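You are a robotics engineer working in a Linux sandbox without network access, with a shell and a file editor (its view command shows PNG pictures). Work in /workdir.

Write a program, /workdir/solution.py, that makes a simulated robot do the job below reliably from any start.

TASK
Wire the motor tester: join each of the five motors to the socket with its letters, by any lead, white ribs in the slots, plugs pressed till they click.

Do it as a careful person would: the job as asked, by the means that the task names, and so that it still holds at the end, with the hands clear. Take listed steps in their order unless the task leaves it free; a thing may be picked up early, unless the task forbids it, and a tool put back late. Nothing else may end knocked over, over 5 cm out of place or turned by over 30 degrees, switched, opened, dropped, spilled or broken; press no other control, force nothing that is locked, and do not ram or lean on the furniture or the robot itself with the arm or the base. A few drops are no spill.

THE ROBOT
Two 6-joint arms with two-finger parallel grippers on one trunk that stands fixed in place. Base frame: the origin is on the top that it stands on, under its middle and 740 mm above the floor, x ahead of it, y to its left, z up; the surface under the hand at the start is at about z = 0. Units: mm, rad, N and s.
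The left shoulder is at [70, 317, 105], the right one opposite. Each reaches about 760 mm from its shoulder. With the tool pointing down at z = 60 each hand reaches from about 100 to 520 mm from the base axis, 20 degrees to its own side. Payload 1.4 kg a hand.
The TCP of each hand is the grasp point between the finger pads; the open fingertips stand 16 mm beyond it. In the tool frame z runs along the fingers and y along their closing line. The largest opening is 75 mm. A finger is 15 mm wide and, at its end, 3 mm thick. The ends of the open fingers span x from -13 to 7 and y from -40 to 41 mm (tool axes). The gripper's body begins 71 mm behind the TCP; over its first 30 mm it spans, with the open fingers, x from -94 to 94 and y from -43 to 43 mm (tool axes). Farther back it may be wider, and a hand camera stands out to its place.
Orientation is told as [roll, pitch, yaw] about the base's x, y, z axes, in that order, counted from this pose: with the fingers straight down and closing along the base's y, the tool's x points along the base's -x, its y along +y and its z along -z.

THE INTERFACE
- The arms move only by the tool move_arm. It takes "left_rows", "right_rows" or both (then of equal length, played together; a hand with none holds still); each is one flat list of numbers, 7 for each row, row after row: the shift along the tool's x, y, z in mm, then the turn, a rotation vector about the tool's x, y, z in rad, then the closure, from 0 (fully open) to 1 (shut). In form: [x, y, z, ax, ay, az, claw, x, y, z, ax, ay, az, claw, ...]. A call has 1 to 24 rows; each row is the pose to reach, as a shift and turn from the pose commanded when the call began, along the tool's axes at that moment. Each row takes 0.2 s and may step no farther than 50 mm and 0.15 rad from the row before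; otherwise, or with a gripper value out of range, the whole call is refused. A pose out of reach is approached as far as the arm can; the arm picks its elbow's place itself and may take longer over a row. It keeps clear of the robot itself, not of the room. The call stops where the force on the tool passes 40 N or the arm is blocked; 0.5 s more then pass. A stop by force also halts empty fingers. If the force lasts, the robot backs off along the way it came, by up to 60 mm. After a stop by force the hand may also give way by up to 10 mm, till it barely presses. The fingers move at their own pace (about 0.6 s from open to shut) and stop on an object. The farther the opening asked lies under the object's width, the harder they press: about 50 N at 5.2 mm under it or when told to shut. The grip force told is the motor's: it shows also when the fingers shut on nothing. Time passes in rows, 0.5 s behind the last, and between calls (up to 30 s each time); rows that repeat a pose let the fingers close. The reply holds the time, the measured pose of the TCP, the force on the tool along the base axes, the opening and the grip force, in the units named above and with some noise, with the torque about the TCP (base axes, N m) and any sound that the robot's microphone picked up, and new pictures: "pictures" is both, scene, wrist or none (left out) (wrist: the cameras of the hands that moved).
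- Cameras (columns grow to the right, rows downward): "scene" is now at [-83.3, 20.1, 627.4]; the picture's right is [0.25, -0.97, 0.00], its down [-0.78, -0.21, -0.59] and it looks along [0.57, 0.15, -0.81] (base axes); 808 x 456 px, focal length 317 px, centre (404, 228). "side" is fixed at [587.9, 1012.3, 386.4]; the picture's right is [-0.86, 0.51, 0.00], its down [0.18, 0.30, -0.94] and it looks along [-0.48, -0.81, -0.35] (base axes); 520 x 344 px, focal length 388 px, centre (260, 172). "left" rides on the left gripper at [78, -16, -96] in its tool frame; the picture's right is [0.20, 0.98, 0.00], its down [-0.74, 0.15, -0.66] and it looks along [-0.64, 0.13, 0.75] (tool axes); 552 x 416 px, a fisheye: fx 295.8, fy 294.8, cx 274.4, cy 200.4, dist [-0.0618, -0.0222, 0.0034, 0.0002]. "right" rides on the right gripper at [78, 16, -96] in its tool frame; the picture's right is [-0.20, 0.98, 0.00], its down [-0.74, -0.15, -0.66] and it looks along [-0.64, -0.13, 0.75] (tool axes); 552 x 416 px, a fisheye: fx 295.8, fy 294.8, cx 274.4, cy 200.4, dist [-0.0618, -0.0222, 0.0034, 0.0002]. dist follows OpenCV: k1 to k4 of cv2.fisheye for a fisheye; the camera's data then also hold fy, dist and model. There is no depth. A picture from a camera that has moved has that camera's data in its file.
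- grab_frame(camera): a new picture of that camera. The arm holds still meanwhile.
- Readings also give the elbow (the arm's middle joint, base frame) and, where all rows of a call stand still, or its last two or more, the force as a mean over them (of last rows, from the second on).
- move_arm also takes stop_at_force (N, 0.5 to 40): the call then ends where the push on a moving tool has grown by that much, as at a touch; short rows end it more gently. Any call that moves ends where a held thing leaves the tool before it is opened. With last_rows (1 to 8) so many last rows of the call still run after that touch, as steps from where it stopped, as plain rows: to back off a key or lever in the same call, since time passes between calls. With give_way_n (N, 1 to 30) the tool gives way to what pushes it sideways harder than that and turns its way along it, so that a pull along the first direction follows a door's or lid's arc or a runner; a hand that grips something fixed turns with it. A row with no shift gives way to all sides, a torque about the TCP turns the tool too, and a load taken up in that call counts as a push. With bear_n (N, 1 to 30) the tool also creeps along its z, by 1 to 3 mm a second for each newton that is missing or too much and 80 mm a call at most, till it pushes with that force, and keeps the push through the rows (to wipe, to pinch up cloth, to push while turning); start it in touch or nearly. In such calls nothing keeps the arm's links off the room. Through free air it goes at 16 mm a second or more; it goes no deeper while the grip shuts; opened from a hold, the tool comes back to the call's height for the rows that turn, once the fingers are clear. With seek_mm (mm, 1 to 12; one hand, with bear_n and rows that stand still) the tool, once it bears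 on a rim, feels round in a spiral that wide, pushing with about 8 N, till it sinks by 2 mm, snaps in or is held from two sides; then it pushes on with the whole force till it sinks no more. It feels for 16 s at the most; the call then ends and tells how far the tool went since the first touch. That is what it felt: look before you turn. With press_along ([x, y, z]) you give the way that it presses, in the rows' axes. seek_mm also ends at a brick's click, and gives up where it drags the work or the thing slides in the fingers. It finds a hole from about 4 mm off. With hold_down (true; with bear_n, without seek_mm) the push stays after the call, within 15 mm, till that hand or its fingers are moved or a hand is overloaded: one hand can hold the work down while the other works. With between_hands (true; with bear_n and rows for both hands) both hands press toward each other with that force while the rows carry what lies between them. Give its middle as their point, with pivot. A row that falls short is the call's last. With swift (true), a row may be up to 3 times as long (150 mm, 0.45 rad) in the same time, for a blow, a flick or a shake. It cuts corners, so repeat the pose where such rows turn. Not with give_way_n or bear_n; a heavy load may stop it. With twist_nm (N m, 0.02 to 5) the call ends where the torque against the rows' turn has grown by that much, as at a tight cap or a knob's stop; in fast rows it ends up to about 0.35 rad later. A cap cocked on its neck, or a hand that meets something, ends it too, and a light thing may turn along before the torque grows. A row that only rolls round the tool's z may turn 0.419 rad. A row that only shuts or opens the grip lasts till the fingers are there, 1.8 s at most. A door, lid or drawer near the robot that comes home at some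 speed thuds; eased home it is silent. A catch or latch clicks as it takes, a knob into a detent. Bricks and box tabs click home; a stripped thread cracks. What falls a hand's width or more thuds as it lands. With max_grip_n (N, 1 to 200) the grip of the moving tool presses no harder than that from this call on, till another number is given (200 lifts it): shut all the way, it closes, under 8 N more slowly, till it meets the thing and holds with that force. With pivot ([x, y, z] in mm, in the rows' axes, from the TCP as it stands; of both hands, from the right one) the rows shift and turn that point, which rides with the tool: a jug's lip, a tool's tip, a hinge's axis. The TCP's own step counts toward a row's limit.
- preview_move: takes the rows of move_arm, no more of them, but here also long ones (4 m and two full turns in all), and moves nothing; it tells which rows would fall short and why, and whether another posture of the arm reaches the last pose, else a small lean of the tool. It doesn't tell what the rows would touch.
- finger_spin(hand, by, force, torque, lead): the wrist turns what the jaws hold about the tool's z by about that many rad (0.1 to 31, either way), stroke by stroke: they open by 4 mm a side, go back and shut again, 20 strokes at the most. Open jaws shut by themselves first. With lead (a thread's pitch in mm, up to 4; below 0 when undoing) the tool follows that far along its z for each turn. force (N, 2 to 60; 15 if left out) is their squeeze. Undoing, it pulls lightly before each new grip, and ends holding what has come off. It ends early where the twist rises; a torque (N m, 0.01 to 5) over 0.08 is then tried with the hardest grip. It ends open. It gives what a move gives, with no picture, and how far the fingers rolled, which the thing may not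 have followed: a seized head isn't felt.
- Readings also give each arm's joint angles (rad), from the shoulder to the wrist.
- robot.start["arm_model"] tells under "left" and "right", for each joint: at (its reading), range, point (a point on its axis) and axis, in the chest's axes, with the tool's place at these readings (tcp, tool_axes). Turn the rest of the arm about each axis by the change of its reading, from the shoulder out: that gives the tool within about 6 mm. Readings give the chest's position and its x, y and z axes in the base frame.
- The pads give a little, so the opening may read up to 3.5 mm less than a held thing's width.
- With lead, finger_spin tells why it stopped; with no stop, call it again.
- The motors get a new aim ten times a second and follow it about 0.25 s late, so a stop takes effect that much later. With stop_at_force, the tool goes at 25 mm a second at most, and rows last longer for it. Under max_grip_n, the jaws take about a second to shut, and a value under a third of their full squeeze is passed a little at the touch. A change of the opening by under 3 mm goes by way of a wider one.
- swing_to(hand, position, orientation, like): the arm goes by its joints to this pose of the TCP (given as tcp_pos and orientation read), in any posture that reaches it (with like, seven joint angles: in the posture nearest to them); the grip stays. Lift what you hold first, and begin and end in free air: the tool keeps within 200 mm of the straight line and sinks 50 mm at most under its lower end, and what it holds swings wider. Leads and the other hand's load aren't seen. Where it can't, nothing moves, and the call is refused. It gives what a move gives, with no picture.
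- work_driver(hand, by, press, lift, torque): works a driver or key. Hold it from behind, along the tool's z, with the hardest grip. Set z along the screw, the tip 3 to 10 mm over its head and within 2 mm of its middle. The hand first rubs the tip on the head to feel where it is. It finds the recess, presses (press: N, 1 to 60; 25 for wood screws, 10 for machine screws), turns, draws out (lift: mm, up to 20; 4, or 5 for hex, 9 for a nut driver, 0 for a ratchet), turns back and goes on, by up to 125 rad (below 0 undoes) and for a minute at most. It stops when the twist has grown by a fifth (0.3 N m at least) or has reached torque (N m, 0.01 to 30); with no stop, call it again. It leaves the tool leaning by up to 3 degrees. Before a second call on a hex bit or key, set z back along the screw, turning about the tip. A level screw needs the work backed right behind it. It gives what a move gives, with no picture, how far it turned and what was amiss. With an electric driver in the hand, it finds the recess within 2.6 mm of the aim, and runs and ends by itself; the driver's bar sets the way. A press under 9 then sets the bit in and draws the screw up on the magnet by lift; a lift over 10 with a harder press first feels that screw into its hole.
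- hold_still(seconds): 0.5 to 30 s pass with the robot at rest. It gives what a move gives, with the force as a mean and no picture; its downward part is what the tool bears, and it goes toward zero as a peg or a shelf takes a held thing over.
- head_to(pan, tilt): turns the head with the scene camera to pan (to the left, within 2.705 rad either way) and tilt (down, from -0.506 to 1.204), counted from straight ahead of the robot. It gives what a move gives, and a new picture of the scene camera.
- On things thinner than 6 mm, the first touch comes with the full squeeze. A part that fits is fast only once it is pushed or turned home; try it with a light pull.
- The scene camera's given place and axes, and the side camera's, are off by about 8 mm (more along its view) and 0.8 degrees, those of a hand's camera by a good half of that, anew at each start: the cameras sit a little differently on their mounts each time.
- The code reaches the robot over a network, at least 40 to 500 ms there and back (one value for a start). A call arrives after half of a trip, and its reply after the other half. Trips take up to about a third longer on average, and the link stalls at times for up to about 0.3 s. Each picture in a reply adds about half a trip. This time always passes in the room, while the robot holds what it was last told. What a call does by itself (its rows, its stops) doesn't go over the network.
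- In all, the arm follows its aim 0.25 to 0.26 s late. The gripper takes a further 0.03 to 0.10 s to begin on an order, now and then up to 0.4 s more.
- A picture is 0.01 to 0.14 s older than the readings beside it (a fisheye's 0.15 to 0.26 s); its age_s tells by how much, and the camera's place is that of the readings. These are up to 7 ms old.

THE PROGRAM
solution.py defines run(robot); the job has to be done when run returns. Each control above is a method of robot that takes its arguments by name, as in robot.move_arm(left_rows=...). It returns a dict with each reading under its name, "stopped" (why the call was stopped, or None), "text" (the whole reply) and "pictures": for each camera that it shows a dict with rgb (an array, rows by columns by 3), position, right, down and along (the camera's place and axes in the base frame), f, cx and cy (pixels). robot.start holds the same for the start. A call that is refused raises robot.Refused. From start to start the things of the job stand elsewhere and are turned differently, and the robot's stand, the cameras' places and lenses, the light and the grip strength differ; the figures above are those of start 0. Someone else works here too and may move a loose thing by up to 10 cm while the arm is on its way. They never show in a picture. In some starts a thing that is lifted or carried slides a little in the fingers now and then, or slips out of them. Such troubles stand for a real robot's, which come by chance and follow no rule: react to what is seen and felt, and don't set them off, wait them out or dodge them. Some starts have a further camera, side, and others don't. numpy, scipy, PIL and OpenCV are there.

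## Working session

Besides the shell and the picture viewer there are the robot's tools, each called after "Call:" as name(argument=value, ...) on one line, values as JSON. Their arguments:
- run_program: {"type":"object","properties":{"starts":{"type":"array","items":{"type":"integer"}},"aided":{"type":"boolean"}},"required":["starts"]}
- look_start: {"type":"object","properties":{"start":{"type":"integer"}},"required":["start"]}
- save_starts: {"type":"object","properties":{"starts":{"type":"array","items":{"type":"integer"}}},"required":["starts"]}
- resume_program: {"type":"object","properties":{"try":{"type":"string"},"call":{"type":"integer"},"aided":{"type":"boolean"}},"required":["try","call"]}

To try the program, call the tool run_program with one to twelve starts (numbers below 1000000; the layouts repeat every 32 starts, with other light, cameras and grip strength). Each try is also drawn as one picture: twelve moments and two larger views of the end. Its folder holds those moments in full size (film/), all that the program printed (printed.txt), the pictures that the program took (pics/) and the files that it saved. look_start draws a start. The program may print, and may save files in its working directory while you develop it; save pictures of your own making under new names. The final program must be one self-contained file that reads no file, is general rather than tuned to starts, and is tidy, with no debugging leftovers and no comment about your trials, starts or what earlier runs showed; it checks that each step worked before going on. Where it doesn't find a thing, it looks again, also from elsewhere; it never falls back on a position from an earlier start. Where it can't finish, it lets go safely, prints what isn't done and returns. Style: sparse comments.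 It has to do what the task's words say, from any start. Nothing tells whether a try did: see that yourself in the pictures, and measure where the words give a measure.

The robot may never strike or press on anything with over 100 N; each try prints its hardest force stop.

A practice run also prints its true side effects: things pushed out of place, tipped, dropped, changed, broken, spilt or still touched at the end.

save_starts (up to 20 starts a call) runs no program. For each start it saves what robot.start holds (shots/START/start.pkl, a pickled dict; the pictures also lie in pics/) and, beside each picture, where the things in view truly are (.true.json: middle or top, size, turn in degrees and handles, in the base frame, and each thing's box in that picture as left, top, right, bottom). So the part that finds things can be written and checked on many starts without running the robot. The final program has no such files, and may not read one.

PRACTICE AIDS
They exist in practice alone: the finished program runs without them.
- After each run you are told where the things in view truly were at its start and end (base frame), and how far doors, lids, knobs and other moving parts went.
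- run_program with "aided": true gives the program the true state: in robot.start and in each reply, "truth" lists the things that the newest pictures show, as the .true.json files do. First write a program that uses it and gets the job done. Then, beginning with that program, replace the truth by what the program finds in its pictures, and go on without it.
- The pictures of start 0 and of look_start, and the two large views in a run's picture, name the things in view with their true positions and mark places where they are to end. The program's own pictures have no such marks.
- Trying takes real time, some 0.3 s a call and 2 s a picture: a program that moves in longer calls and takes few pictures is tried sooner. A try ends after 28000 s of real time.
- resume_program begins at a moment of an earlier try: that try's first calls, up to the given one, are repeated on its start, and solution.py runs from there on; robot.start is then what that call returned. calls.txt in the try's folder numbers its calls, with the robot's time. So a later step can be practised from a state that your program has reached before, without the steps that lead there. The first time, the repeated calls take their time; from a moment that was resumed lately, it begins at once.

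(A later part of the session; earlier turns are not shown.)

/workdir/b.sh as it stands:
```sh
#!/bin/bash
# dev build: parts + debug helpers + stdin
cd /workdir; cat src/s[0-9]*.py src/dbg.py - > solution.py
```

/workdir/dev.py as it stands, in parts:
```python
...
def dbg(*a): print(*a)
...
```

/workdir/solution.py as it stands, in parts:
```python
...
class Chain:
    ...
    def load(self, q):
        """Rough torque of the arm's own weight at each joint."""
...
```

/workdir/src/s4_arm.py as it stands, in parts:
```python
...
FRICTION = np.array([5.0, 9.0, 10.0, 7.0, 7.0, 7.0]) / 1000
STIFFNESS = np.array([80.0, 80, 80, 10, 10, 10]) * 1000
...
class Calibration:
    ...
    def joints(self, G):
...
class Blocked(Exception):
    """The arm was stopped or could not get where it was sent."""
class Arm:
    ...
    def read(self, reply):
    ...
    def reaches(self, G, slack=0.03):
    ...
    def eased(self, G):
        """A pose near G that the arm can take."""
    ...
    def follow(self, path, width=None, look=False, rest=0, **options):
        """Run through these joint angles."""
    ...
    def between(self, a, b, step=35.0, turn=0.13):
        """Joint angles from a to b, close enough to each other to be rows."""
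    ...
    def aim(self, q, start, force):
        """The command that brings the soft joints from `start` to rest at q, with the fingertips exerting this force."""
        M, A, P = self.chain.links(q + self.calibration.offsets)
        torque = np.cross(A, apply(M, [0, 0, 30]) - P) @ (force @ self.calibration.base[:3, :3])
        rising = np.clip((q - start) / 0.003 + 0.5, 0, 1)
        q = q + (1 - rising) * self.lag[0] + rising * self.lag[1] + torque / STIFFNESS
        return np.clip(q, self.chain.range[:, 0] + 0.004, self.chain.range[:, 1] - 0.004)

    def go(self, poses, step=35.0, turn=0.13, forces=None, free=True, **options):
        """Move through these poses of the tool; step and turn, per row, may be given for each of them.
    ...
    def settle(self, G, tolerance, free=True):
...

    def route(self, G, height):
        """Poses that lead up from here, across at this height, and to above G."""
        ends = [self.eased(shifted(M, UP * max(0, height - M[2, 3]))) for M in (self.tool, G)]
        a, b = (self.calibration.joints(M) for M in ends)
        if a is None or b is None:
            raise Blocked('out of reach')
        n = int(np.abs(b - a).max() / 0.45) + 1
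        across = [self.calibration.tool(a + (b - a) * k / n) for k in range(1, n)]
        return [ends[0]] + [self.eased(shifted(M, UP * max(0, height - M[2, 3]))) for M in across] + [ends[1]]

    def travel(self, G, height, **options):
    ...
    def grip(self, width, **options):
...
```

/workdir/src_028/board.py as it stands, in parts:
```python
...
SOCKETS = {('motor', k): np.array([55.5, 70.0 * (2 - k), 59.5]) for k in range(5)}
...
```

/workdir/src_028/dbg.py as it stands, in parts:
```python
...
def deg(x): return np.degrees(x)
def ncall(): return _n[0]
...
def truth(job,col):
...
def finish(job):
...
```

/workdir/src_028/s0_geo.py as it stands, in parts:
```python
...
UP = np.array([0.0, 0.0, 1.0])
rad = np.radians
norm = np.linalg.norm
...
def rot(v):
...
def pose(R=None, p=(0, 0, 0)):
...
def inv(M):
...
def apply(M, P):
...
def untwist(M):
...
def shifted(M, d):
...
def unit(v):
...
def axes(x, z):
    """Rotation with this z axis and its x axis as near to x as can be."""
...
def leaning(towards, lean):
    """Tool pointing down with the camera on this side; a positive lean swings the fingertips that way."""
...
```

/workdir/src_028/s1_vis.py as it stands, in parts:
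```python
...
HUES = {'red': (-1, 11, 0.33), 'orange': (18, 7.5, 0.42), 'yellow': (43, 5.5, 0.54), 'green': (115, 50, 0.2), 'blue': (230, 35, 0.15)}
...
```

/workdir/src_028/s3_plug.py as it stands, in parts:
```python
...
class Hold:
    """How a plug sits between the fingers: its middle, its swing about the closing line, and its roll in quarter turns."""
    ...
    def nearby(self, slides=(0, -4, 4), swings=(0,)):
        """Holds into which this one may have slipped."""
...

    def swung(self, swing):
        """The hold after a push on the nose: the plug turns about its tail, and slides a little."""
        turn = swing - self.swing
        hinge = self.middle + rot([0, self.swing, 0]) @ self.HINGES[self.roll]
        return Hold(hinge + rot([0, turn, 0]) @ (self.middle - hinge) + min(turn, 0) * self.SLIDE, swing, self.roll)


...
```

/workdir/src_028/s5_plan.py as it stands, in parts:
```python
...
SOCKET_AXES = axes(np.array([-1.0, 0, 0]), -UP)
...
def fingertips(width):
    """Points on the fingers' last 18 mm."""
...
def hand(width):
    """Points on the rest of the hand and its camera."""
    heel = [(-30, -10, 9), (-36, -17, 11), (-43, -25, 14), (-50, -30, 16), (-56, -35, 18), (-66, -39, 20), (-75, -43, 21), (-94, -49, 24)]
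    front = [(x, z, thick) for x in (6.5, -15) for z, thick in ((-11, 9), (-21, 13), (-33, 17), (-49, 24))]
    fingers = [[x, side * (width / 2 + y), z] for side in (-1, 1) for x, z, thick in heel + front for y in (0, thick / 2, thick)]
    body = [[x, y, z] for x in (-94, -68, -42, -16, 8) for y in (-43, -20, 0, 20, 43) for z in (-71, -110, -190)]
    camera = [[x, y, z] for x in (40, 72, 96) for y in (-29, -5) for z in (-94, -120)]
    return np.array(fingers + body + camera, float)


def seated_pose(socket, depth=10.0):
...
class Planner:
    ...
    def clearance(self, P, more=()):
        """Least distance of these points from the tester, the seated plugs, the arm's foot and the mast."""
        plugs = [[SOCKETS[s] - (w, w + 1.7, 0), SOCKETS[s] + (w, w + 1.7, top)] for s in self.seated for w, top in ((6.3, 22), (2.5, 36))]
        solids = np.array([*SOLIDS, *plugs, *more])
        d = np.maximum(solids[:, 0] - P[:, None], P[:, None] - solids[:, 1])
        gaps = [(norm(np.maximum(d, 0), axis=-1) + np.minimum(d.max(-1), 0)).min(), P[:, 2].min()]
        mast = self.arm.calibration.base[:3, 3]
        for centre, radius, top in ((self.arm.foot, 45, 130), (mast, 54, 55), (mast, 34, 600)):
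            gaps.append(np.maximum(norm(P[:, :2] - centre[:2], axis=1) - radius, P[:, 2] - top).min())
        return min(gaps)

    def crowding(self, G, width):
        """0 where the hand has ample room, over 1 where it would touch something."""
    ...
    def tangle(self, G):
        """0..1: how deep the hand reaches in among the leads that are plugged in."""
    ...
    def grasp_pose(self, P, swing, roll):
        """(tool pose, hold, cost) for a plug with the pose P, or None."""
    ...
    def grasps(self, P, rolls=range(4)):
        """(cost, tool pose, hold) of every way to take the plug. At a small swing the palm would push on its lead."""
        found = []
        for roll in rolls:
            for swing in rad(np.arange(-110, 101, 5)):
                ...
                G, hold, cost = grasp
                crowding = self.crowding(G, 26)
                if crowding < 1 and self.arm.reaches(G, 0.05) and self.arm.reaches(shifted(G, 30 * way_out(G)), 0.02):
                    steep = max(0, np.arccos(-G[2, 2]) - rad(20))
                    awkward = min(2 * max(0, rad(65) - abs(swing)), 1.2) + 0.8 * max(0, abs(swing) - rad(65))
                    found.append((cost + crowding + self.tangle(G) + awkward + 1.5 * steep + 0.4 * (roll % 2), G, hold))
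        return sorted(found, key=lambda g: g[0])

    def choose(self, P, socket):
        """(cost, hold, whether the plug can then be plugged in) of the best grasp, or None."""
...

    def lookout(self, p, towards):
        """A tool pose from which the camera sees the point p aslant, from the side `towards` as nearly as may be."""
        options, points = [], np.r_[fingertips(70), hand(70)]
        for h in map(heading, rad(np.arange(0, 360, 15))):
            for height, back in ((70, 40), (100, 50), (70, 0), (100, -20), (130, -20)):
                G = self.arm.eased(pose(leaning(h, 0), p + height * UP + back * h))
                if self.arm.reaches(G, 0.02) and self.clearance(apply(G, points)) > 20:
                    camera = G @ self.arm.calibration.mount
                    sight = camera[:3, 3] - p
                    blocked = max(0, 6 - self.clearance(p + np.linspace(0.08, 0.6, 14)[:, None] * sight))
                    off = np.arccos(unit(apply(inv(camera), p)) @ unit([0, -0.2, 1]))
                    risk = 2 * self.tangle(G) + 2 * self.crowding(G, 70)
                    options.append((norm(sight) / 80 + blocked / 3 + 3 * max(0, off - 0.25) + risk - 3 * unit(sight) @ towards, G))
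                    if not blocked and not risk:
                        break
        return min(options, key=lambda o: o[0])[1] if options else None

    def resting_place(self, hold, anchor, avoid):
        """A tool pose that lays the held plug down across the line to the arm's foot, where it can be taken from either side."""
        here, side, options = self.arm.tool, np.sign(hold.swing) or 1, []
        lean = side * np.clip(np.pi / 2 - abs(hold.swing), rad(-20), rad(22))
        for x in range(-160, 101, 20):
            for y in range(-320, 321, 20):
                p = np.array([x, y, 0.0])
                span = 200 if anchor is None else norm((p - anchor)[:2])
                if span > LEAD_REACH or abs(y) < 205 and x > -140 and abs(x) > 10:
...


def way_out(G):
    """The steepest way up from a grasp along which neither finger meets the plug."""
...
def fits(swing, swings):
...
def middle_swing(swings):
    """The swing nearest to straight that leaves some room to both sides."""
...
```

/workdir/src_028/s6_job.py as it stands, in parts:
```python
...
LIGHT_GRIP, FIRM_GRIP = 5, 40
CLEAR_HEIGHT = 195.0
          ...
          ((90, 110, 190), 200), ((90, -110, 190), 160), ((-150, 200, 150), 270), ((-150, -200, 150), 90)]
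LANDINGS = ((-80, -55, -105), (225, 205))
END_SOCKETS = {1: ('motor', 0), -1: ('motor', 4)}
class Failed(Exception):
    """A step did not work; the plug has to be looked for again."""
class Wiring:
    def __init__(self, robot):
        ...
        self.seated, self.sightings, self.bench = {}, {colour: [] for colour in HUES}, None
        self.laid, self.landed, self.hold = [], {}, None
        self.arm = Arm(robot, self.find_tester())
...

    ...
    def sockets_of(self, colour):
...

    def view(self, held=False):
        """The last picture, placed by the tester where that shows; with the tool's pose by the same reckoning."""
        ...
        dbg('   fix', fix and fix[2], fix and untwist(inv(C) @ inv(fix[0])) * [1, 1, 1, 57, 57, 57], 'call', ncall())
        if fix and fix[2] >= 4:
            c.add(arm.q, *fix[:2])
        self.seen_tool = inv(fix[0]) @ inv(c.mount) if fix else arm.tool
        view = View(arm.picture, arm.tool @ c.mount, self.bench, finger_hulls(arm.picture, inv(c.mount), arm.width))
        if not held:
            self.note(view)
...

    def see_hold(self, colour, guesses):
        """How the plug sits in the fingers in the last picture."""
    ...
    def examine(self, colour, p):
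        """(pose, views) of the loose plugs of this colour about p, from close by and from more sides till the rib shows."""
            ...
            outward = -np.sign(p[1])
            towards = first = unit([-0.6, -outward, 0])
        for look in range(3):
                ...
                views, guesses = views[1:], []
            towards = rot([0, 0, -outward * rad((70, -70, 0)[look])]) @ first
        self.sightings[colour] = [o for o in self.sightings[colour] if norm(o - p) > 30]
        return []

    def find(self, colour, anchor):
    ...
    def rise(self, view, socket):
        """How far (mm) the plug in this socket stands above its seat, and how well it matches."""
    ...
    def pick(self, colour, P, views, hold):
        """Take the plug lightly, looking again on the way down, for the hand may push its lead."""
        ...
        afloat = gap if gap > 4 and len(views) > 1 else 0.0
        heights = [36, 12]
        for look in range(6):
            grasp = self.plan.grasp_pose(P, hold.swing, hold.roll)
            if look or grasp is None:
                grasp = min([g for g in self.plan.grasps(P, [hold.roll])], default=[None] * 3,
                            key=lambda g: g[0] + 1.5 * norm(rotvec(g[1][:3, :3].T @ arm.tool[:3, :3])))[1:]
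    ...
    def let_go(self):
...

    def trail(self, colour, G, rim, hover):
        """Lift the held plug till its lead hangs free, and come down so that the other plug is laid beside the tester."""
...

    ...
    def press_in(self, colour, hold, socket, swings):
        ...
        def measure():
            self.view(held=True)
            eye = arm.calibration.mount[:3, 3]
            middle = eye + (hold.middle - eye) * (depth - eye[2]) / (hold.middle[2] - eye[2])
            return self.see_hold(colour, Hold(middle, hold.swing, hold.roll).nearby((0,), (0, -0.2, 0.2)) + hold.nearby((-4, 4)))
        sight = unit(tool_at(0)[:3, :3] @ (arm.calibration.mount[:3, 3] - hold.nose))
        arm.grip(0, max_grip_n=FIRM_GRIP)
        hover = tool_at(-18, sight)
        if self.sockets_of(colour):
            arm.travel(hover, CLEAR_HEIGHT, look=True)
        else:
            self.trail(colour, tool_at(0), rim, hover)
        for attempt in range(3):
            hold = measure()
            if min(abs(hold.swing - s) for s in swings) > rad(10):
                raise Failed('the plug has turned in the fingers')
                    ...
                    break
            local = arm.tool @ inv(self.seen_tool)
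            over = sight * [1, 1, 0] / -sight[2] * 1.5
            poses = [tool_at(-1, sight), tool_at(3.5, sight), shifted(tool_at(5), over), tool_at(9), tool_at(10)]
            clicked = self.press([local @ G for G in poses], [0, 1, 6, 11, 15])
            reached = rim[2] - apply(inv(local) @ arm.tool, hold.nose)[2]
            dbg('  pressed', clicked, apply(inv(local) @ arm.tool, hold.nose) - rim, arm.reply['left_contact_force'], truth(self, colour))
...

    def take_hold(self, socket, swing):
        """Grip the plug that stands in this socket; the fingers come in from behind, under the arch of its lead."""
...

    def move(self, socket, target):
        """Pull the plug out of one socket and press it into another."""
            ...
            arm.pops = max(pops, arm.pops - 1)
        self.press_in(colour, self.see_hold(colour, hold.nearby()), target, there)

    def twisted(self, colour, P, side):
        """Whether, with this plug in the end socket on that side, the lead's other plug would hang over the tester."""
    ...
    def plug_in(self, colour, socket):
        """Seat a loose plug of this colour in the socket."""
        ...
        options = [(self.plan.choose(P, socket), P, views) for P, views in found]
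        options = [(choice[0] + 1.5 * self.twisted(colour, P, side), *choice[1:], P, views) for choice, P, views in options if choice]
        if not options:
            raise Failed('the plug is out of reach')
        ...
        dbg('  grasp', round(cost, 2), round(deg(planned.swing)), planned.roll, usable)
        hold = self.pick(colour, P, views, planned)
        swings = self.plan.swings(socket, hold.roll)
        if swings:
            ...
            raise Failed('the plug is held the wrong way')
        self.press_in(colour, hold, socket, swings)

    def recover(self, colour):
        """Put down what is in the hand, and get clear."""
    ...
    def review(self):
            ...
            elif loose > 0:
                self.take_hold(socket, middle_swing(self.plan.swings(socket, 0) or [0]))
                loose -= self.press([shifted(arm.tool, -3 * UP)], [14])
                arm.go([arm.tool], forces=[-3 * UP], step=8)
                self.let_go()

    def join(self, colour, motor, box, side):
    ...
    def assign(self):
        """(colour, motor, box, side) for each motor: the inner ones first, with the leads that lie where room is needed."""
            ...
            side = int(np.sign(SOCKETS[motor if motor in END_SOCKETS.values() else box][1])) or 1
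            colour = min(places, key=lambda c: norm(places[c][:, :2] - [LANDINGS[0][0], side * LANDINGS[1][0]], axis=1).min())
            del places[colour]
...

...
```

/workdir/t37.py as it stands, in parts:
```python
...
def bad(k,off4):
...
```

```bash
cd /workdir; python3 - <<'E'
p='src/s4_arm.py'; s=open(p).read()
s=s.replace('''    def route(self, G, height):''','''    def creep(self, G, lag=None):
        """Come down to G with each joint turning the same way every time, and look; gives how far the joints trail."""
        q, above = (self.calibration.joints(M) for M in (G, shifted(G, 7 * UP)))
        if q is None or above is None:
            raise Blocked('out of reach')
        way = np.where(q > above - 0.002, 1, -1)
        end = q + (np.where(way > 0, self.lag[1], self.lag[0]) if lag is None else lag)
        back = end - way * (np.maximum(np.abs(q - above), 0.01) + 2.2 * FRICTION)
        self.follow(self.between(self.command, self.within(back), 12) + self.between(self.within(back), self.within(end), 5), look=True)
        dbg('    creep', 'lag', ((self.command - self.q) * 1000).round(1), 'err', (self.tool - G)[:3, 3])
        return self.command - self.q

    def sink(self, depth, **options):
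        """Lower the command by this much."""
        q, below = (self.calibration.joints(shifted(self.tool, -d * UP)) for d in (0, depth))
        self.follow(self.between(self.command, self.within(self.command + below - q), 4), **options)

    def route(self, G, height):''')
s=s.replace('''        q = q + (1 - rising) * self.lag[0] + rising * self.lag[1] + torque / STIFFNESS
        return np.clip(''','''        return self.within(q + (1 - rising) * self.lag[0] + rising * self.lag[1] + torque / STIFFNESS)

    def within(self, q):
        return np.clip(''')
open(p,'w').write(s)

p='src/s3_plug.py'; s=open(p).read()
s=s.replace('''    def swung(self, swing):''','''    def at_range(self, eye, distance):
        """The hold that looks like this one from the eye, with the nose at this distance."""
        return Hold(self.middle - self.nose + eye + distance * unit(self.nose - eye), self.swing, self.roll)

    def swung(self, swing):''')
open(p,'w').write(s)

p='src/s5_plan.py'; s=open(p).read()
s=s.replace('''    body = [[x, y, z] for x in (-94, -68, -42, -16, 8) for y in (-43, -20, 0, 20, 43) for z in (-71, -110, -190)]
''','''    palm = [[x, y, -71] for x in np.linspace(-94, 8, 8) for y in np.linspace(-43, 43, 7)]
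    body = [[x, y, z] for x in (-94, -43, 8) for y in (-43, 0, 43) for z in (-90, -115, -150, -190)]
''').replace("fingers + body + camera","fingers + palm + body + camera")
s=s.replace('''        plugs = [[SOCKETS[s] - (w, w + 1.7, 0), SOCKETS[s] + (w, w + 1.7, top)] for s in self.seated for w, top in ((6.3, 22), (2.5, 36))]
''','''        plugs = [[SOCKETS[s] - (6.3, 8, 0), SOCKETS[s] + (6.3, 8, 34)] for s in self.seated]
''')
s=s.replace('''                crowding = self.crowding(G, 26)
                if crowding < 1 and self.arm.reaches(G, 0.05) and self.arm.reaches(shifted(G, 30 * way_out(G)), 0.02):
                    steep = max(0, np.arccos(-G[2, 2]) - rad(20))
                    awkward = min(2 * max(0, rad(65) - abs(swing)), 1.2) + 0.8 * max(0, abs(swing) - rad(65))
                    found.append((cost + crowding + self.tangle(G) + awkward + 1.5 * steep + 0.4 * (roll % 2), G, hold))
''','''                crowding = self.crowding(G, 26)
                slack = -1 if crowding > 1 else min(self.arm.slack(G) - 0.03, self.arm.slack(shifted(G, 30 * way_out(G))))
                if slack > 0:
                    steep = max(0, np.arccos(-G[2, 2]) - rad(20))
                    awkward = min(2 * max(0, rad(65) - abs(swing)), 1.2) + 0.8 * max(0, abs(swing) - rad(65))
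                    tight = 10 * max(0, 0.06 - slack) + 3 * max(0, crowding - 0.7)
                    found.append((cost + crowding + tight + self.tangle(G) + awkward + 1.5 * steep + 0.4 * (roll % 2), G, hold))
''')
a=s.index("    def lookout(self"); b=s.index("    def resting_place(")
s=s[:a]+'''    def lookout(self, p, towards):
        """A tool pose from which the camera sees the point p aslant, from the side `towards` as nearly as may be."""
        mount, points = self.arm.calibration.mount, np.r_[fingertips(70), hand(70)]

        def plain_cost(G):
            sight, (x, y, z) = apply(G, mount[:3, 3]) - p, apply(inv(G @ mount), p)
            aside, high = abs(np.arctan2(x, z)), -np.arctan2(y, z)
            off = 0.1 * aside + max(0, aside - 0.5) + max(0, high - 0.48) + max(0, 0.05 + min(aside, 0.2) - high)
            return norm(sight) / 80 + 5 * off - 3 * unit(sight) @ towards
        poses = [pose(leaning(h, 0), p + height * UP + back * h + side * np.cross(UP, h))
                 for h in map(heading, rad(np.arange(0, 360, 15))) for side in (0, -70, 70)
                 for height, back in ((70, 40), (100, 50), (70, 0), (100, 10), (100, -20), (130, -20))]
        least, best = np.inf, None
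        for G in sorted(poses, key=plain_cost):
            if plain_cost(G) > least:
                break
            G = self.arm.eased(G)
            if self.arm.reaches(G, 0.02) and self.clearance(apply(G, points)) > 20:
                line = p + np.linspace(0.08, 0.6, 14)[:, None] * (apply(G, mount[:3, 3]) - p)
                cost = plain_cost(G) + max(0, 2 - self.clearance(line) / 3) + 2 * self.tangle(G) + 2 * self.crowding(G, 70)
                if cost < least:
                    least, best = cost, G
        return best

'''+s[b:]
open(p,'w').write(s)

p='src/s6_job.py'; s=open(p).read()
s=s.replace("LANDINGS = ((-80, -55, -105), (225, 205))","THROWS = [((-20, 200, 150), (75, 215, 115)), ((-40, 210, 150), (60, 240, 115)), ((0, 215, 150), (100, 230, 120)), ((-20, 235, 150), (90, 265, 115))]")
s=s.replace("self.laid, self.landed, self.hold = [], {}, None","self.laid, self.tried, self.throws, self.hold = [], [], dict.fromkeys(HUES, 0), None")
s=s.replace("    def view(self, held=False):","    def view(self, held=False, touching=False):")
s=s.replace("        if fix and fix[2] >= 4:\n            c.add","        if fix and fix[2] >= 4 and not touching:\n            c.add")
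s=s.replace('''            towards = rot([0, 0, -outward * rad((70, -70, 0)[look])]) @ first
''','''            towards = rot([0, 0, -outward * rad((70, -70, 0)[look])]) @ first
            if views and abs(P[2, 0]) < 0.8 and all(unit(v.C[:3, 3] - p) @ P[:3, 0] < 0.3 for v in views):
                towards = unit(P[:3, 0] * [1, 1, 0])
''')
s=s.replace("towards = first = unit([-0.6, -outward, 0])","towards = first = unit([-0.3, -outward, 0])")
# pick: hysteresis
s=s.replace('''        heights = [36, 12]
        for look in range(6):
            grasp = self.plan.grasp_pose(P, hold.swing, hold.roll)
            if look or grasp is None:
''','''        heights, planned = [36, 12], P
        for look in range(6):
            grasp = self.plan.grasp_pose(P, hold.swing, hold.roll)
            if grasp is None or norm(untwist(inv(planned) @ P) * np.repeat([1, 30], 3)) > 5:
                planned = P
''')
a=s.index("    def trail(self"); b=s.index("    def take_hold(")
s=s[:a]+'''    def trail(self, colour, hover):
        """Lift the held plug till its lead hangs free, set the other plug down beside the tester, and lay it over."""
        arm, side = self.arm, [1, np.sign(hover[1, 3]), 1]
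        down, over = (pose(hover[:3, :3], np.multiply(p, side)) for p in THROWS[self.throws[colour] % len(THROWS)])
        self.throws[colour] += 1
        self.sightings[colour] = [np.array([down[0, 3] + 15, down[1, 3] + 20 * side[1], 8])]
        dbg('  throw', down[:3, 3], over[:3, 3])
        arm.go([arm.eased(shifted(M, (z - M[2, 3]) * UP)) for M, z in ((arm.tool, 200), (down, 310))], step=45, turn=0.14, rest=3)
        arm.go([arm.eased(down), arm.eased(over), arm.eased(shifted(hover, 12 * UP)), hover], step=[25, 20, 25, 10], look=True)

    def press(self, poses, forces):
        """Push the held plug through these poses; whether it clicked."""
        arm, clicks = self.arm, self.arm.clicks
        arm.go(poses, step=4, forces=np.outer(forces, -UP), rest=1)
        if arm.clicks == clicks:
            arm.go(poses[-1:], step=4, forces=[-21 * UP], rest=1)
        return arm.clicks > clicks

    def measure(self, colour, swings, touching=False):
        """Find the tester and the held plug in the last picture. The plug's distance from the camera is kept as it was."""
        eye, hold = self.arm.calibration.mount[:3, 3], self.hold
        self.view(True, touching)
        seen = self.see_hold(colour, hold.nearby((0,), (0, -0.2, 0.2)) + hold.nearby((-4, 4)))
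        self.hold = seen.at_range(eye, norm(hold.nose - eye))
        if min(abs(seen.swing - s) for s in swings) > rad(10):
            raise Failed('the plug has turned in the fingers')

    def nose_at(self, p, swings):
        """The tool pose that has the plug upright with its nose at p, as the last picture placed the tester."""
        hold = self.hold
        R = SOCKET_AXES @ Hold(hold.middle, np.clip(hold.swing, min(swings), max(swings)), hold.roll).pose[:3, :3].T
        return self.correction @ pose(R, p - R @ hold.nose)

    def feel_rim(self, colour, rim, swings):
        """Rest the nose on the socket's wall. That tells its distance from the camera, which pictures tell poorly."""
        arm = self.arm
        wall = rim + ([5.8, 0, 0] if self.hold.roll % 2 else [0, 8, 0])
        low = self.nose_at(wall - 6 * UP, swings)
        arm.go([shifted(low, 14 * UP), low], step=[10, 4], free=False, look=True)
        if (arm.tool - low)[2, 3] < 2:
            arm.sink(4, look=True)
        self.measure(colour, swings, touching=True)
        eye = arm.calibration.mount[:3, 3]
        start, nose = apply(self.seen_tool, [eye, self.hold.nose])
        excess = (rim[2] - 0.6 - nose[2]) / unit(nose - start)[2]
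        self.hold = self.hold.at_range(eye, norm(self.hold.nose - eye) + np.clip(excess, -8, 8))
        dbg('  felt', round(excess, 1), 'lag', (arm.tool - low)[:3, 3], 'nose', apply(self.seen_tool, self.hold.nose) - wall, 'mid', apply(self.seen_tool, self.hold.middle) - rim, truth(self, colour))
        arm.go([shifted(arm.tool, 7 * UP)], step=8, look=True)

    def press_in(self, colour, socket, swings, attempts):
        """Centre the held plug over the socket, let it in gently, and press; whether it clicked."""
        arm, rim = self.arm, SOCKETS[socket]
        arm.grip(0, max_grip_n=FIRM_GRIP)
        self.correction = np.eye(4)
        hover = self.nose_at(rim + 16 * UP, swings)
        if self.sockets_of(colour):
            arm.travel(hover, CLEAR_HEIGHT, look=True)
        else:
            self.trail(colour, hover)
        for attempt in range(attempts):
            self.measure(colour, swings)
            self.feel_rim(colour, rim, swings)
            lag = None
            for _ in range(4):
                self.measure(colour, swings)
                miss = apply(self.seen_tool, self.hold.nose) - rim
                dbg('  miss', miss)
                if lag is not None and norm(miss[:2]) < 0.8 and miss[2] > 1:
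                    break
                lag = arm.creep(self.nose_at(rim + 3 * UP, swings), lag)
            else:
                self.measure(colour, swings)
                miss = apply(self.seen_tool, self.hold.nose) - rim
            arm.sink(miss[2] + 7, rest=1)
            depth = rim[2] - apply(inv(self.correction) @ arm.tool, self.hold.nose)[2]
            dbg('  light', round(depth, 1), arm.reply['left_contact_force'])
            if depth > 2.5 and self.press([self.nose_at(rim - d * UP, swings) for d in (7, 10)], [8, 15]):
                dbg('  pressed', True, apply(inv(self.correction) @ arm.tool, self.hold.nose) - rim, arm.reply['left_contact_force'], truth(self, colour))
                self.seated[socket] = colour
                self.release(socket)
                return True
            dbg('  pressed', False, apply(inv(self.correction) @ arm.tool, self.hold.nose) - rim, arm.reply['left_contact_force'], truth(self, colour))
            arm.go([arm.tool, self.nose_at(rim + 4 * UP, swings), self.nose_at(rim + 16 * UP, swings)], step=8, look=True)
        return False

    def release(self, socket):
        self.arm.go([self.arm.tool], forces=[-3 * UP], step=8)
        self.arm.pops += self.rise(self.let_go(), socket)[1] < 0.25

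'''+s[b:]
s=s.replace('''        self.seen_tool = inv(fix[0]) @ inv(c.mount) if fix else arm.tool
''','''        self.seen_tool = inv(fix[0]) @ inv(c.mount) if fix else arm.tool
        self.correction = arm.tool @ inv(self.seen_tool)
''')
s=s.replace('''        local = arm.tool @ inv(self.seen_tool)
        arm.go([local @ shifted(G, 18 * UP), local @ G], step=8, width=28)
        arm.settle(local @ G, 1.5)
        hold = Hold(apply(inv(arm.tool) @ local, seated_pose(socket)[:3, 3]), swing, 0)
''','''        G = self.correction @ G
        arm.go([shifted(G, 18 * UP), G], step=8, width=28)
        arm.settle(G, 1.5)
        hold = Hold(apply(inv(arm.tool) @ self.correction, seated_pose(socket)[:3, 3]), swing, 0)
''')
s=s.replace('''        self.press_in(colour, self.see_hold(colour, hold.nearby()), target, there)
''','''        eye = arm.calibration.mount[:3, 3]
        self.hold = self.see_hold(colour, hold.nearby()).at_range(eye, norm(hold.nose - eye))
        if not self.press_in(colour, target, there, 5):
            raise Failed('the plug does not click')

    def press_home(self, socket):
        """Press a seated plug down again; whether it had come loose."""
        self.take_hold(socket, middle_swing(self.plan.swings(socket, 0) or [0]))
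        clicks = self.arm.clicks
        self.arm.go([shifted(self.arm.tool, -3 * UP)], step=3, forces=[-16 * UP], rest=2)
        self.release(socket)
        return self.arm.clicks > clicks
''')
s=s.replace('''        self.press_in(colour, hold, socket, swings)

    def recover''','''        if self.press_in(colour, socket, swings, 2 if hold.roll % 2 else 4):
            return
        for _ in range(2 * (hold.roll % 2)):  # the rib is under a finger, and may be on the other side
            hold = self.hold = Hold(self.hold.middle, self.hold.swing, (self.hold.roll + 2) % 4)
            swings = self.plan.swings(socket, hold.roll)
            if swings and fits(hold.swing, swings) and self.press_in(colour, socket, swings, 2):
                return
        raise Failed('the plug does not click')

    def recover''')
s=s.replace('''                self.take_hold(socket, middle_swing(self.plan.swings(socket, 0) or [0]))
                loose -= self.press([shifted(arm.tool, -3 * UP)], [14])
                arm.go([arm.tool], forces=[-3 * UP], step=8)
                self.let_go()
''','''                loose -= self.press_home(socket)
''')
s=s.replace('''        options = [(choice[0] + 1.5 * self.twisted(colour, P, side), *choice[1:], P, views) for choice, P, views in options if choice]
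''','''        options = [(choice[0] + 1.5 * self.twisted(colour, P, side) + sum(norm(P[:3, 3] - p) < 25 for p in self.tried), *choice[1:], P, views)
                   for choice, P, views in options if choice]
''')
s=s.replace('''        hold = self.pick(colour, P, views, planned)
''','''        self.tried.append(P[:3, 3])
        hold = self.pick(colour, P, views, planned)
''')
s=s.replace("[LANDINGS[0][0], side * LANDINGS[1][0]]","[0, side * 225]")
open(p,'w').write(s)
E
cat > x_land.py <<'E'
def run(robot):
    job = Wiring(robot); arm=job.arm
    try:
        key=int(abs(robot.start['left_tcp_pos'][0]*10+robot.start['right_tcp_pos'][1]*10))
        jobs=job.assign(); colour,motor,box,side=jobs[key%2]; socket=END_SOCKETS[side]; job.throws[colour]=key//2%4
        print(colour)
        for k in range(6):
            dbg('==',(colour,motor,box,side),job.sockets_of(colour),'t',arm.reply['clock'],'call',ncall())
            try:
                if job.sockets_of(colour): job.move(socket,socket)
                else: job.plug_in(colour,socket)
                v=(job.throws[colour]-1)%4
                found=job.examine(colour,job.sightings[colour][0]) if job.sightings[colour] else []
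                for P,views in found:
                    c=job.plan.choose(P,box)
                    dbg('  land',v,side,P[:3,3],'nose',P[:3,2],'rib',P[:3,0],len(views),c and (round(c[0],2),round(deg(c[1].swing)),c[1].roll,c[2]))
                if not found: dbg('  land',v,side,'none',truth(job,colour))
            except (Failed,Blocked) as e:
                dbg('  !!',e); job.recover(colour)
    except TimeUp: pass
    except Exception: import traceback; dbg(traceback.format_exc()); print('CRASH')
    finish(job)
E
(echo "CAP=480"; cat x_land.py) | ./b.sh; python3 - <<'E'
from dev import *
from t37 import bad
for k in (0,2,14):
    arm,plan,O=bad(k,.05); plan.seated[('motor',0)]='red'
    for p,t in (([0,225,8],[-.3,1,0]),([0,-225,8],[-.3,-1,0]),([0,240,8],[-1,.3,0]),([-180,180,8],[-.5,-1,0]),([120,240,8],[-1,.3,0])):
        t0=time.time(); G=plan.lookout(np.array(p,float),unit(t)); C=G@arm.calibration.mount; q=apply(inv(C),p)
        print(k,p,G[:3,3].round(),G[:3,0],unit(C[:3,3]-p),norm(C[:3,3]-p).round(),np.round(q[:2]/q[2],2).tolist(),round(time.time()-t0,1))
    t0=time.time(); P=pose(axes(np.array([0,1.,0]),[-1,0,0]),[0,225,8.1]); c=plan.choose(P,('box',1)); print(c[0],deg(c[1].swing),c[1].roll,time.time()-t0)
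E
```

```text
0 [0, 225, 8] [-20. 260.  78.] [-0.5  0.9  0. ] [-0.4  0.5  0.8] 204.0 [-0.04, -0.1] 0.0
0 [0, -225, 8] [ -20. -260.   78.] [-0.5 -0.9  0. ] [-0.2 -0.5  0.8] 204.0 [-0.04, -0.1] 0.0
0 [0, 240, 8] [-35. 260.  78.] [-0.9  0.5  0. ] [-0.5  0.2  0.8] 204.0 [-0.04, -0.1] 0.0
0 [-180, 180, 8] [-208.  152.   78.] [-0.7 -0.7  0. ] [-0.3 -0.5  0.8] 204.0 [-0.04, -0.1] 0.0
0 [120, 240, 8] [ 85. 260.  78.] [-0.9  0.5  0. ] [-0.5  0.2  0.8] 204.0 [-0.04, -0.1] 0.0
0.5553219466125673 70.0 1 0.1684713363647461
2 [0, 225, 8] [-20. 260.  78.] [-0.5  0.9  0. ] [-0.4  0.5  0.8] 205.0 [-0.03, -0.09] 0.0
2 [0, -225, 8] [ -28. -253.   78.] [-0.7 -0.7  0. ] [-0.3 -0.5  0.8] 205.0 [-0.03, -0.09] 0.0
2 [0, 240, 8] [-35. 260.  78.] [-0.9  0.5  0. ] [-0.5  0.2  0.8] 205.0 [-0.03, -0.09] 0.0
2 [-180, 180, 8] [-162.  201.   78.] [-0.3 -1.   0. ] [ 0.1 -0.3  0.9] 177.0 [0.11, -0.4] 0.7
2 [120, 240, 8] [ 85. 260.  78.] [-0.9  0.5  0. ] [-0.5  0.2  0.8] 205.0 [-0.03, -0.09] 0.0
0.5553219466125673 70.0 1 0.13953518867492676
14 [0, 225, 8] [-20. 260.  78.] [-0.5  0.9  0. ] [-0.4  0.5  0.8] 205.0 [-0.03, -0.09] 0.0
14 [0, -225, 8] [ -28. -253.   78.] [-0.7 -0.7  0. ] [-0.4 -0.5  0.8] 205.0 [-0.03, -0.09] 0.0
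14 [0, 240, 8] [-35. 260.  78.] [-0.9  0.5  0. ] [-0.5  0.2  0.8] 205.0 [-0.03, -0.09] 0.0
14 [-180, 180, 8] [-250.  180.   78.] [-0. -1.  0.] [-0.3 -0.4  0.9] 192.0 [-0.4, -0.35] 0.1
14 [120, 240, 8] [ 85. 260.  78.] [-0.9  0.5  0. ] [-0.5  0.2  0.8] 205.0 [-0.03, -0.09] 0.0
0.5553219466125673 70.0 1 0.15181446075439453
```

```bash
cd /workdir; python3 - <<'E'
p='src/s6_job.py'; s=open(p).read()
s=s.replace('''        arm.go([shifted(arm.tool, 7 * UP)], step=8, look=True)

    def press_in''','''
    def press_in''')
s=s.replace('''        self.correction = arm.tool @ inv(self.seen_tool)
''','''        if not touching:
            self.correction = arm.tool @ inv(self.seen_tool)
''')
a=s.index("            for _ in range(4):\n                self.measure(colour, swings)"); b=s.index("            arm.sink(miss[2] + 7")
s=s[:a]+'''            for _ in range(4):
                lag = arm.creep(self.nose_at(rim + 3 * UP, swings), lag)
                self.measure(colour, swings)
                miss = apply(self.seen_tool, self.hold.nose) - rim
                dbg('  miss', miss)
                if norm(miss[:2]) < 0.8 and miss[2] > 1:
                    break
'''+s[b:]
open(p,'w').write(s)
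E
(echo "CAP=480"; cat x_land.py) | ./b.sh; python3 -c "import ast;ast.parse(open('solution.py').read())"; python3 - <<'E'
import pickle
for k in range(32):
    s=pickle.load(open(f'/workdir/shots/{k}/start.pkl','rb')); key=int(abs(s['left_tcp_pos'][0]*10+s['right_tcp_pos'][1]*10)); print(k,key%2,key//2%4,end=' | ')
E
```

```text
0 0 1 | 1 0 3 | 2 1 1 | 3 1 2 | 4 0 2 | 5 0 3 | 6 0 1 | 7 0 1 | 8 1 2 | 9 0 2 | 10 1 1 | 11 0 3 | 12 0 1 | 13 1 1 | 14 0 3 | 15 0 1 | 16 0 1 | 17 0 0 | 18 1 2 | 19 1 1 | 20 0 1 | 21 0 3 | 22 1 0 | 23 1 2 | 24 1 1 | 25 1 2 | 26 1 2 | 27 1 3 | 28 1 2 | 29 1 0 | 30 0 3 | 31 1 2 | 
```

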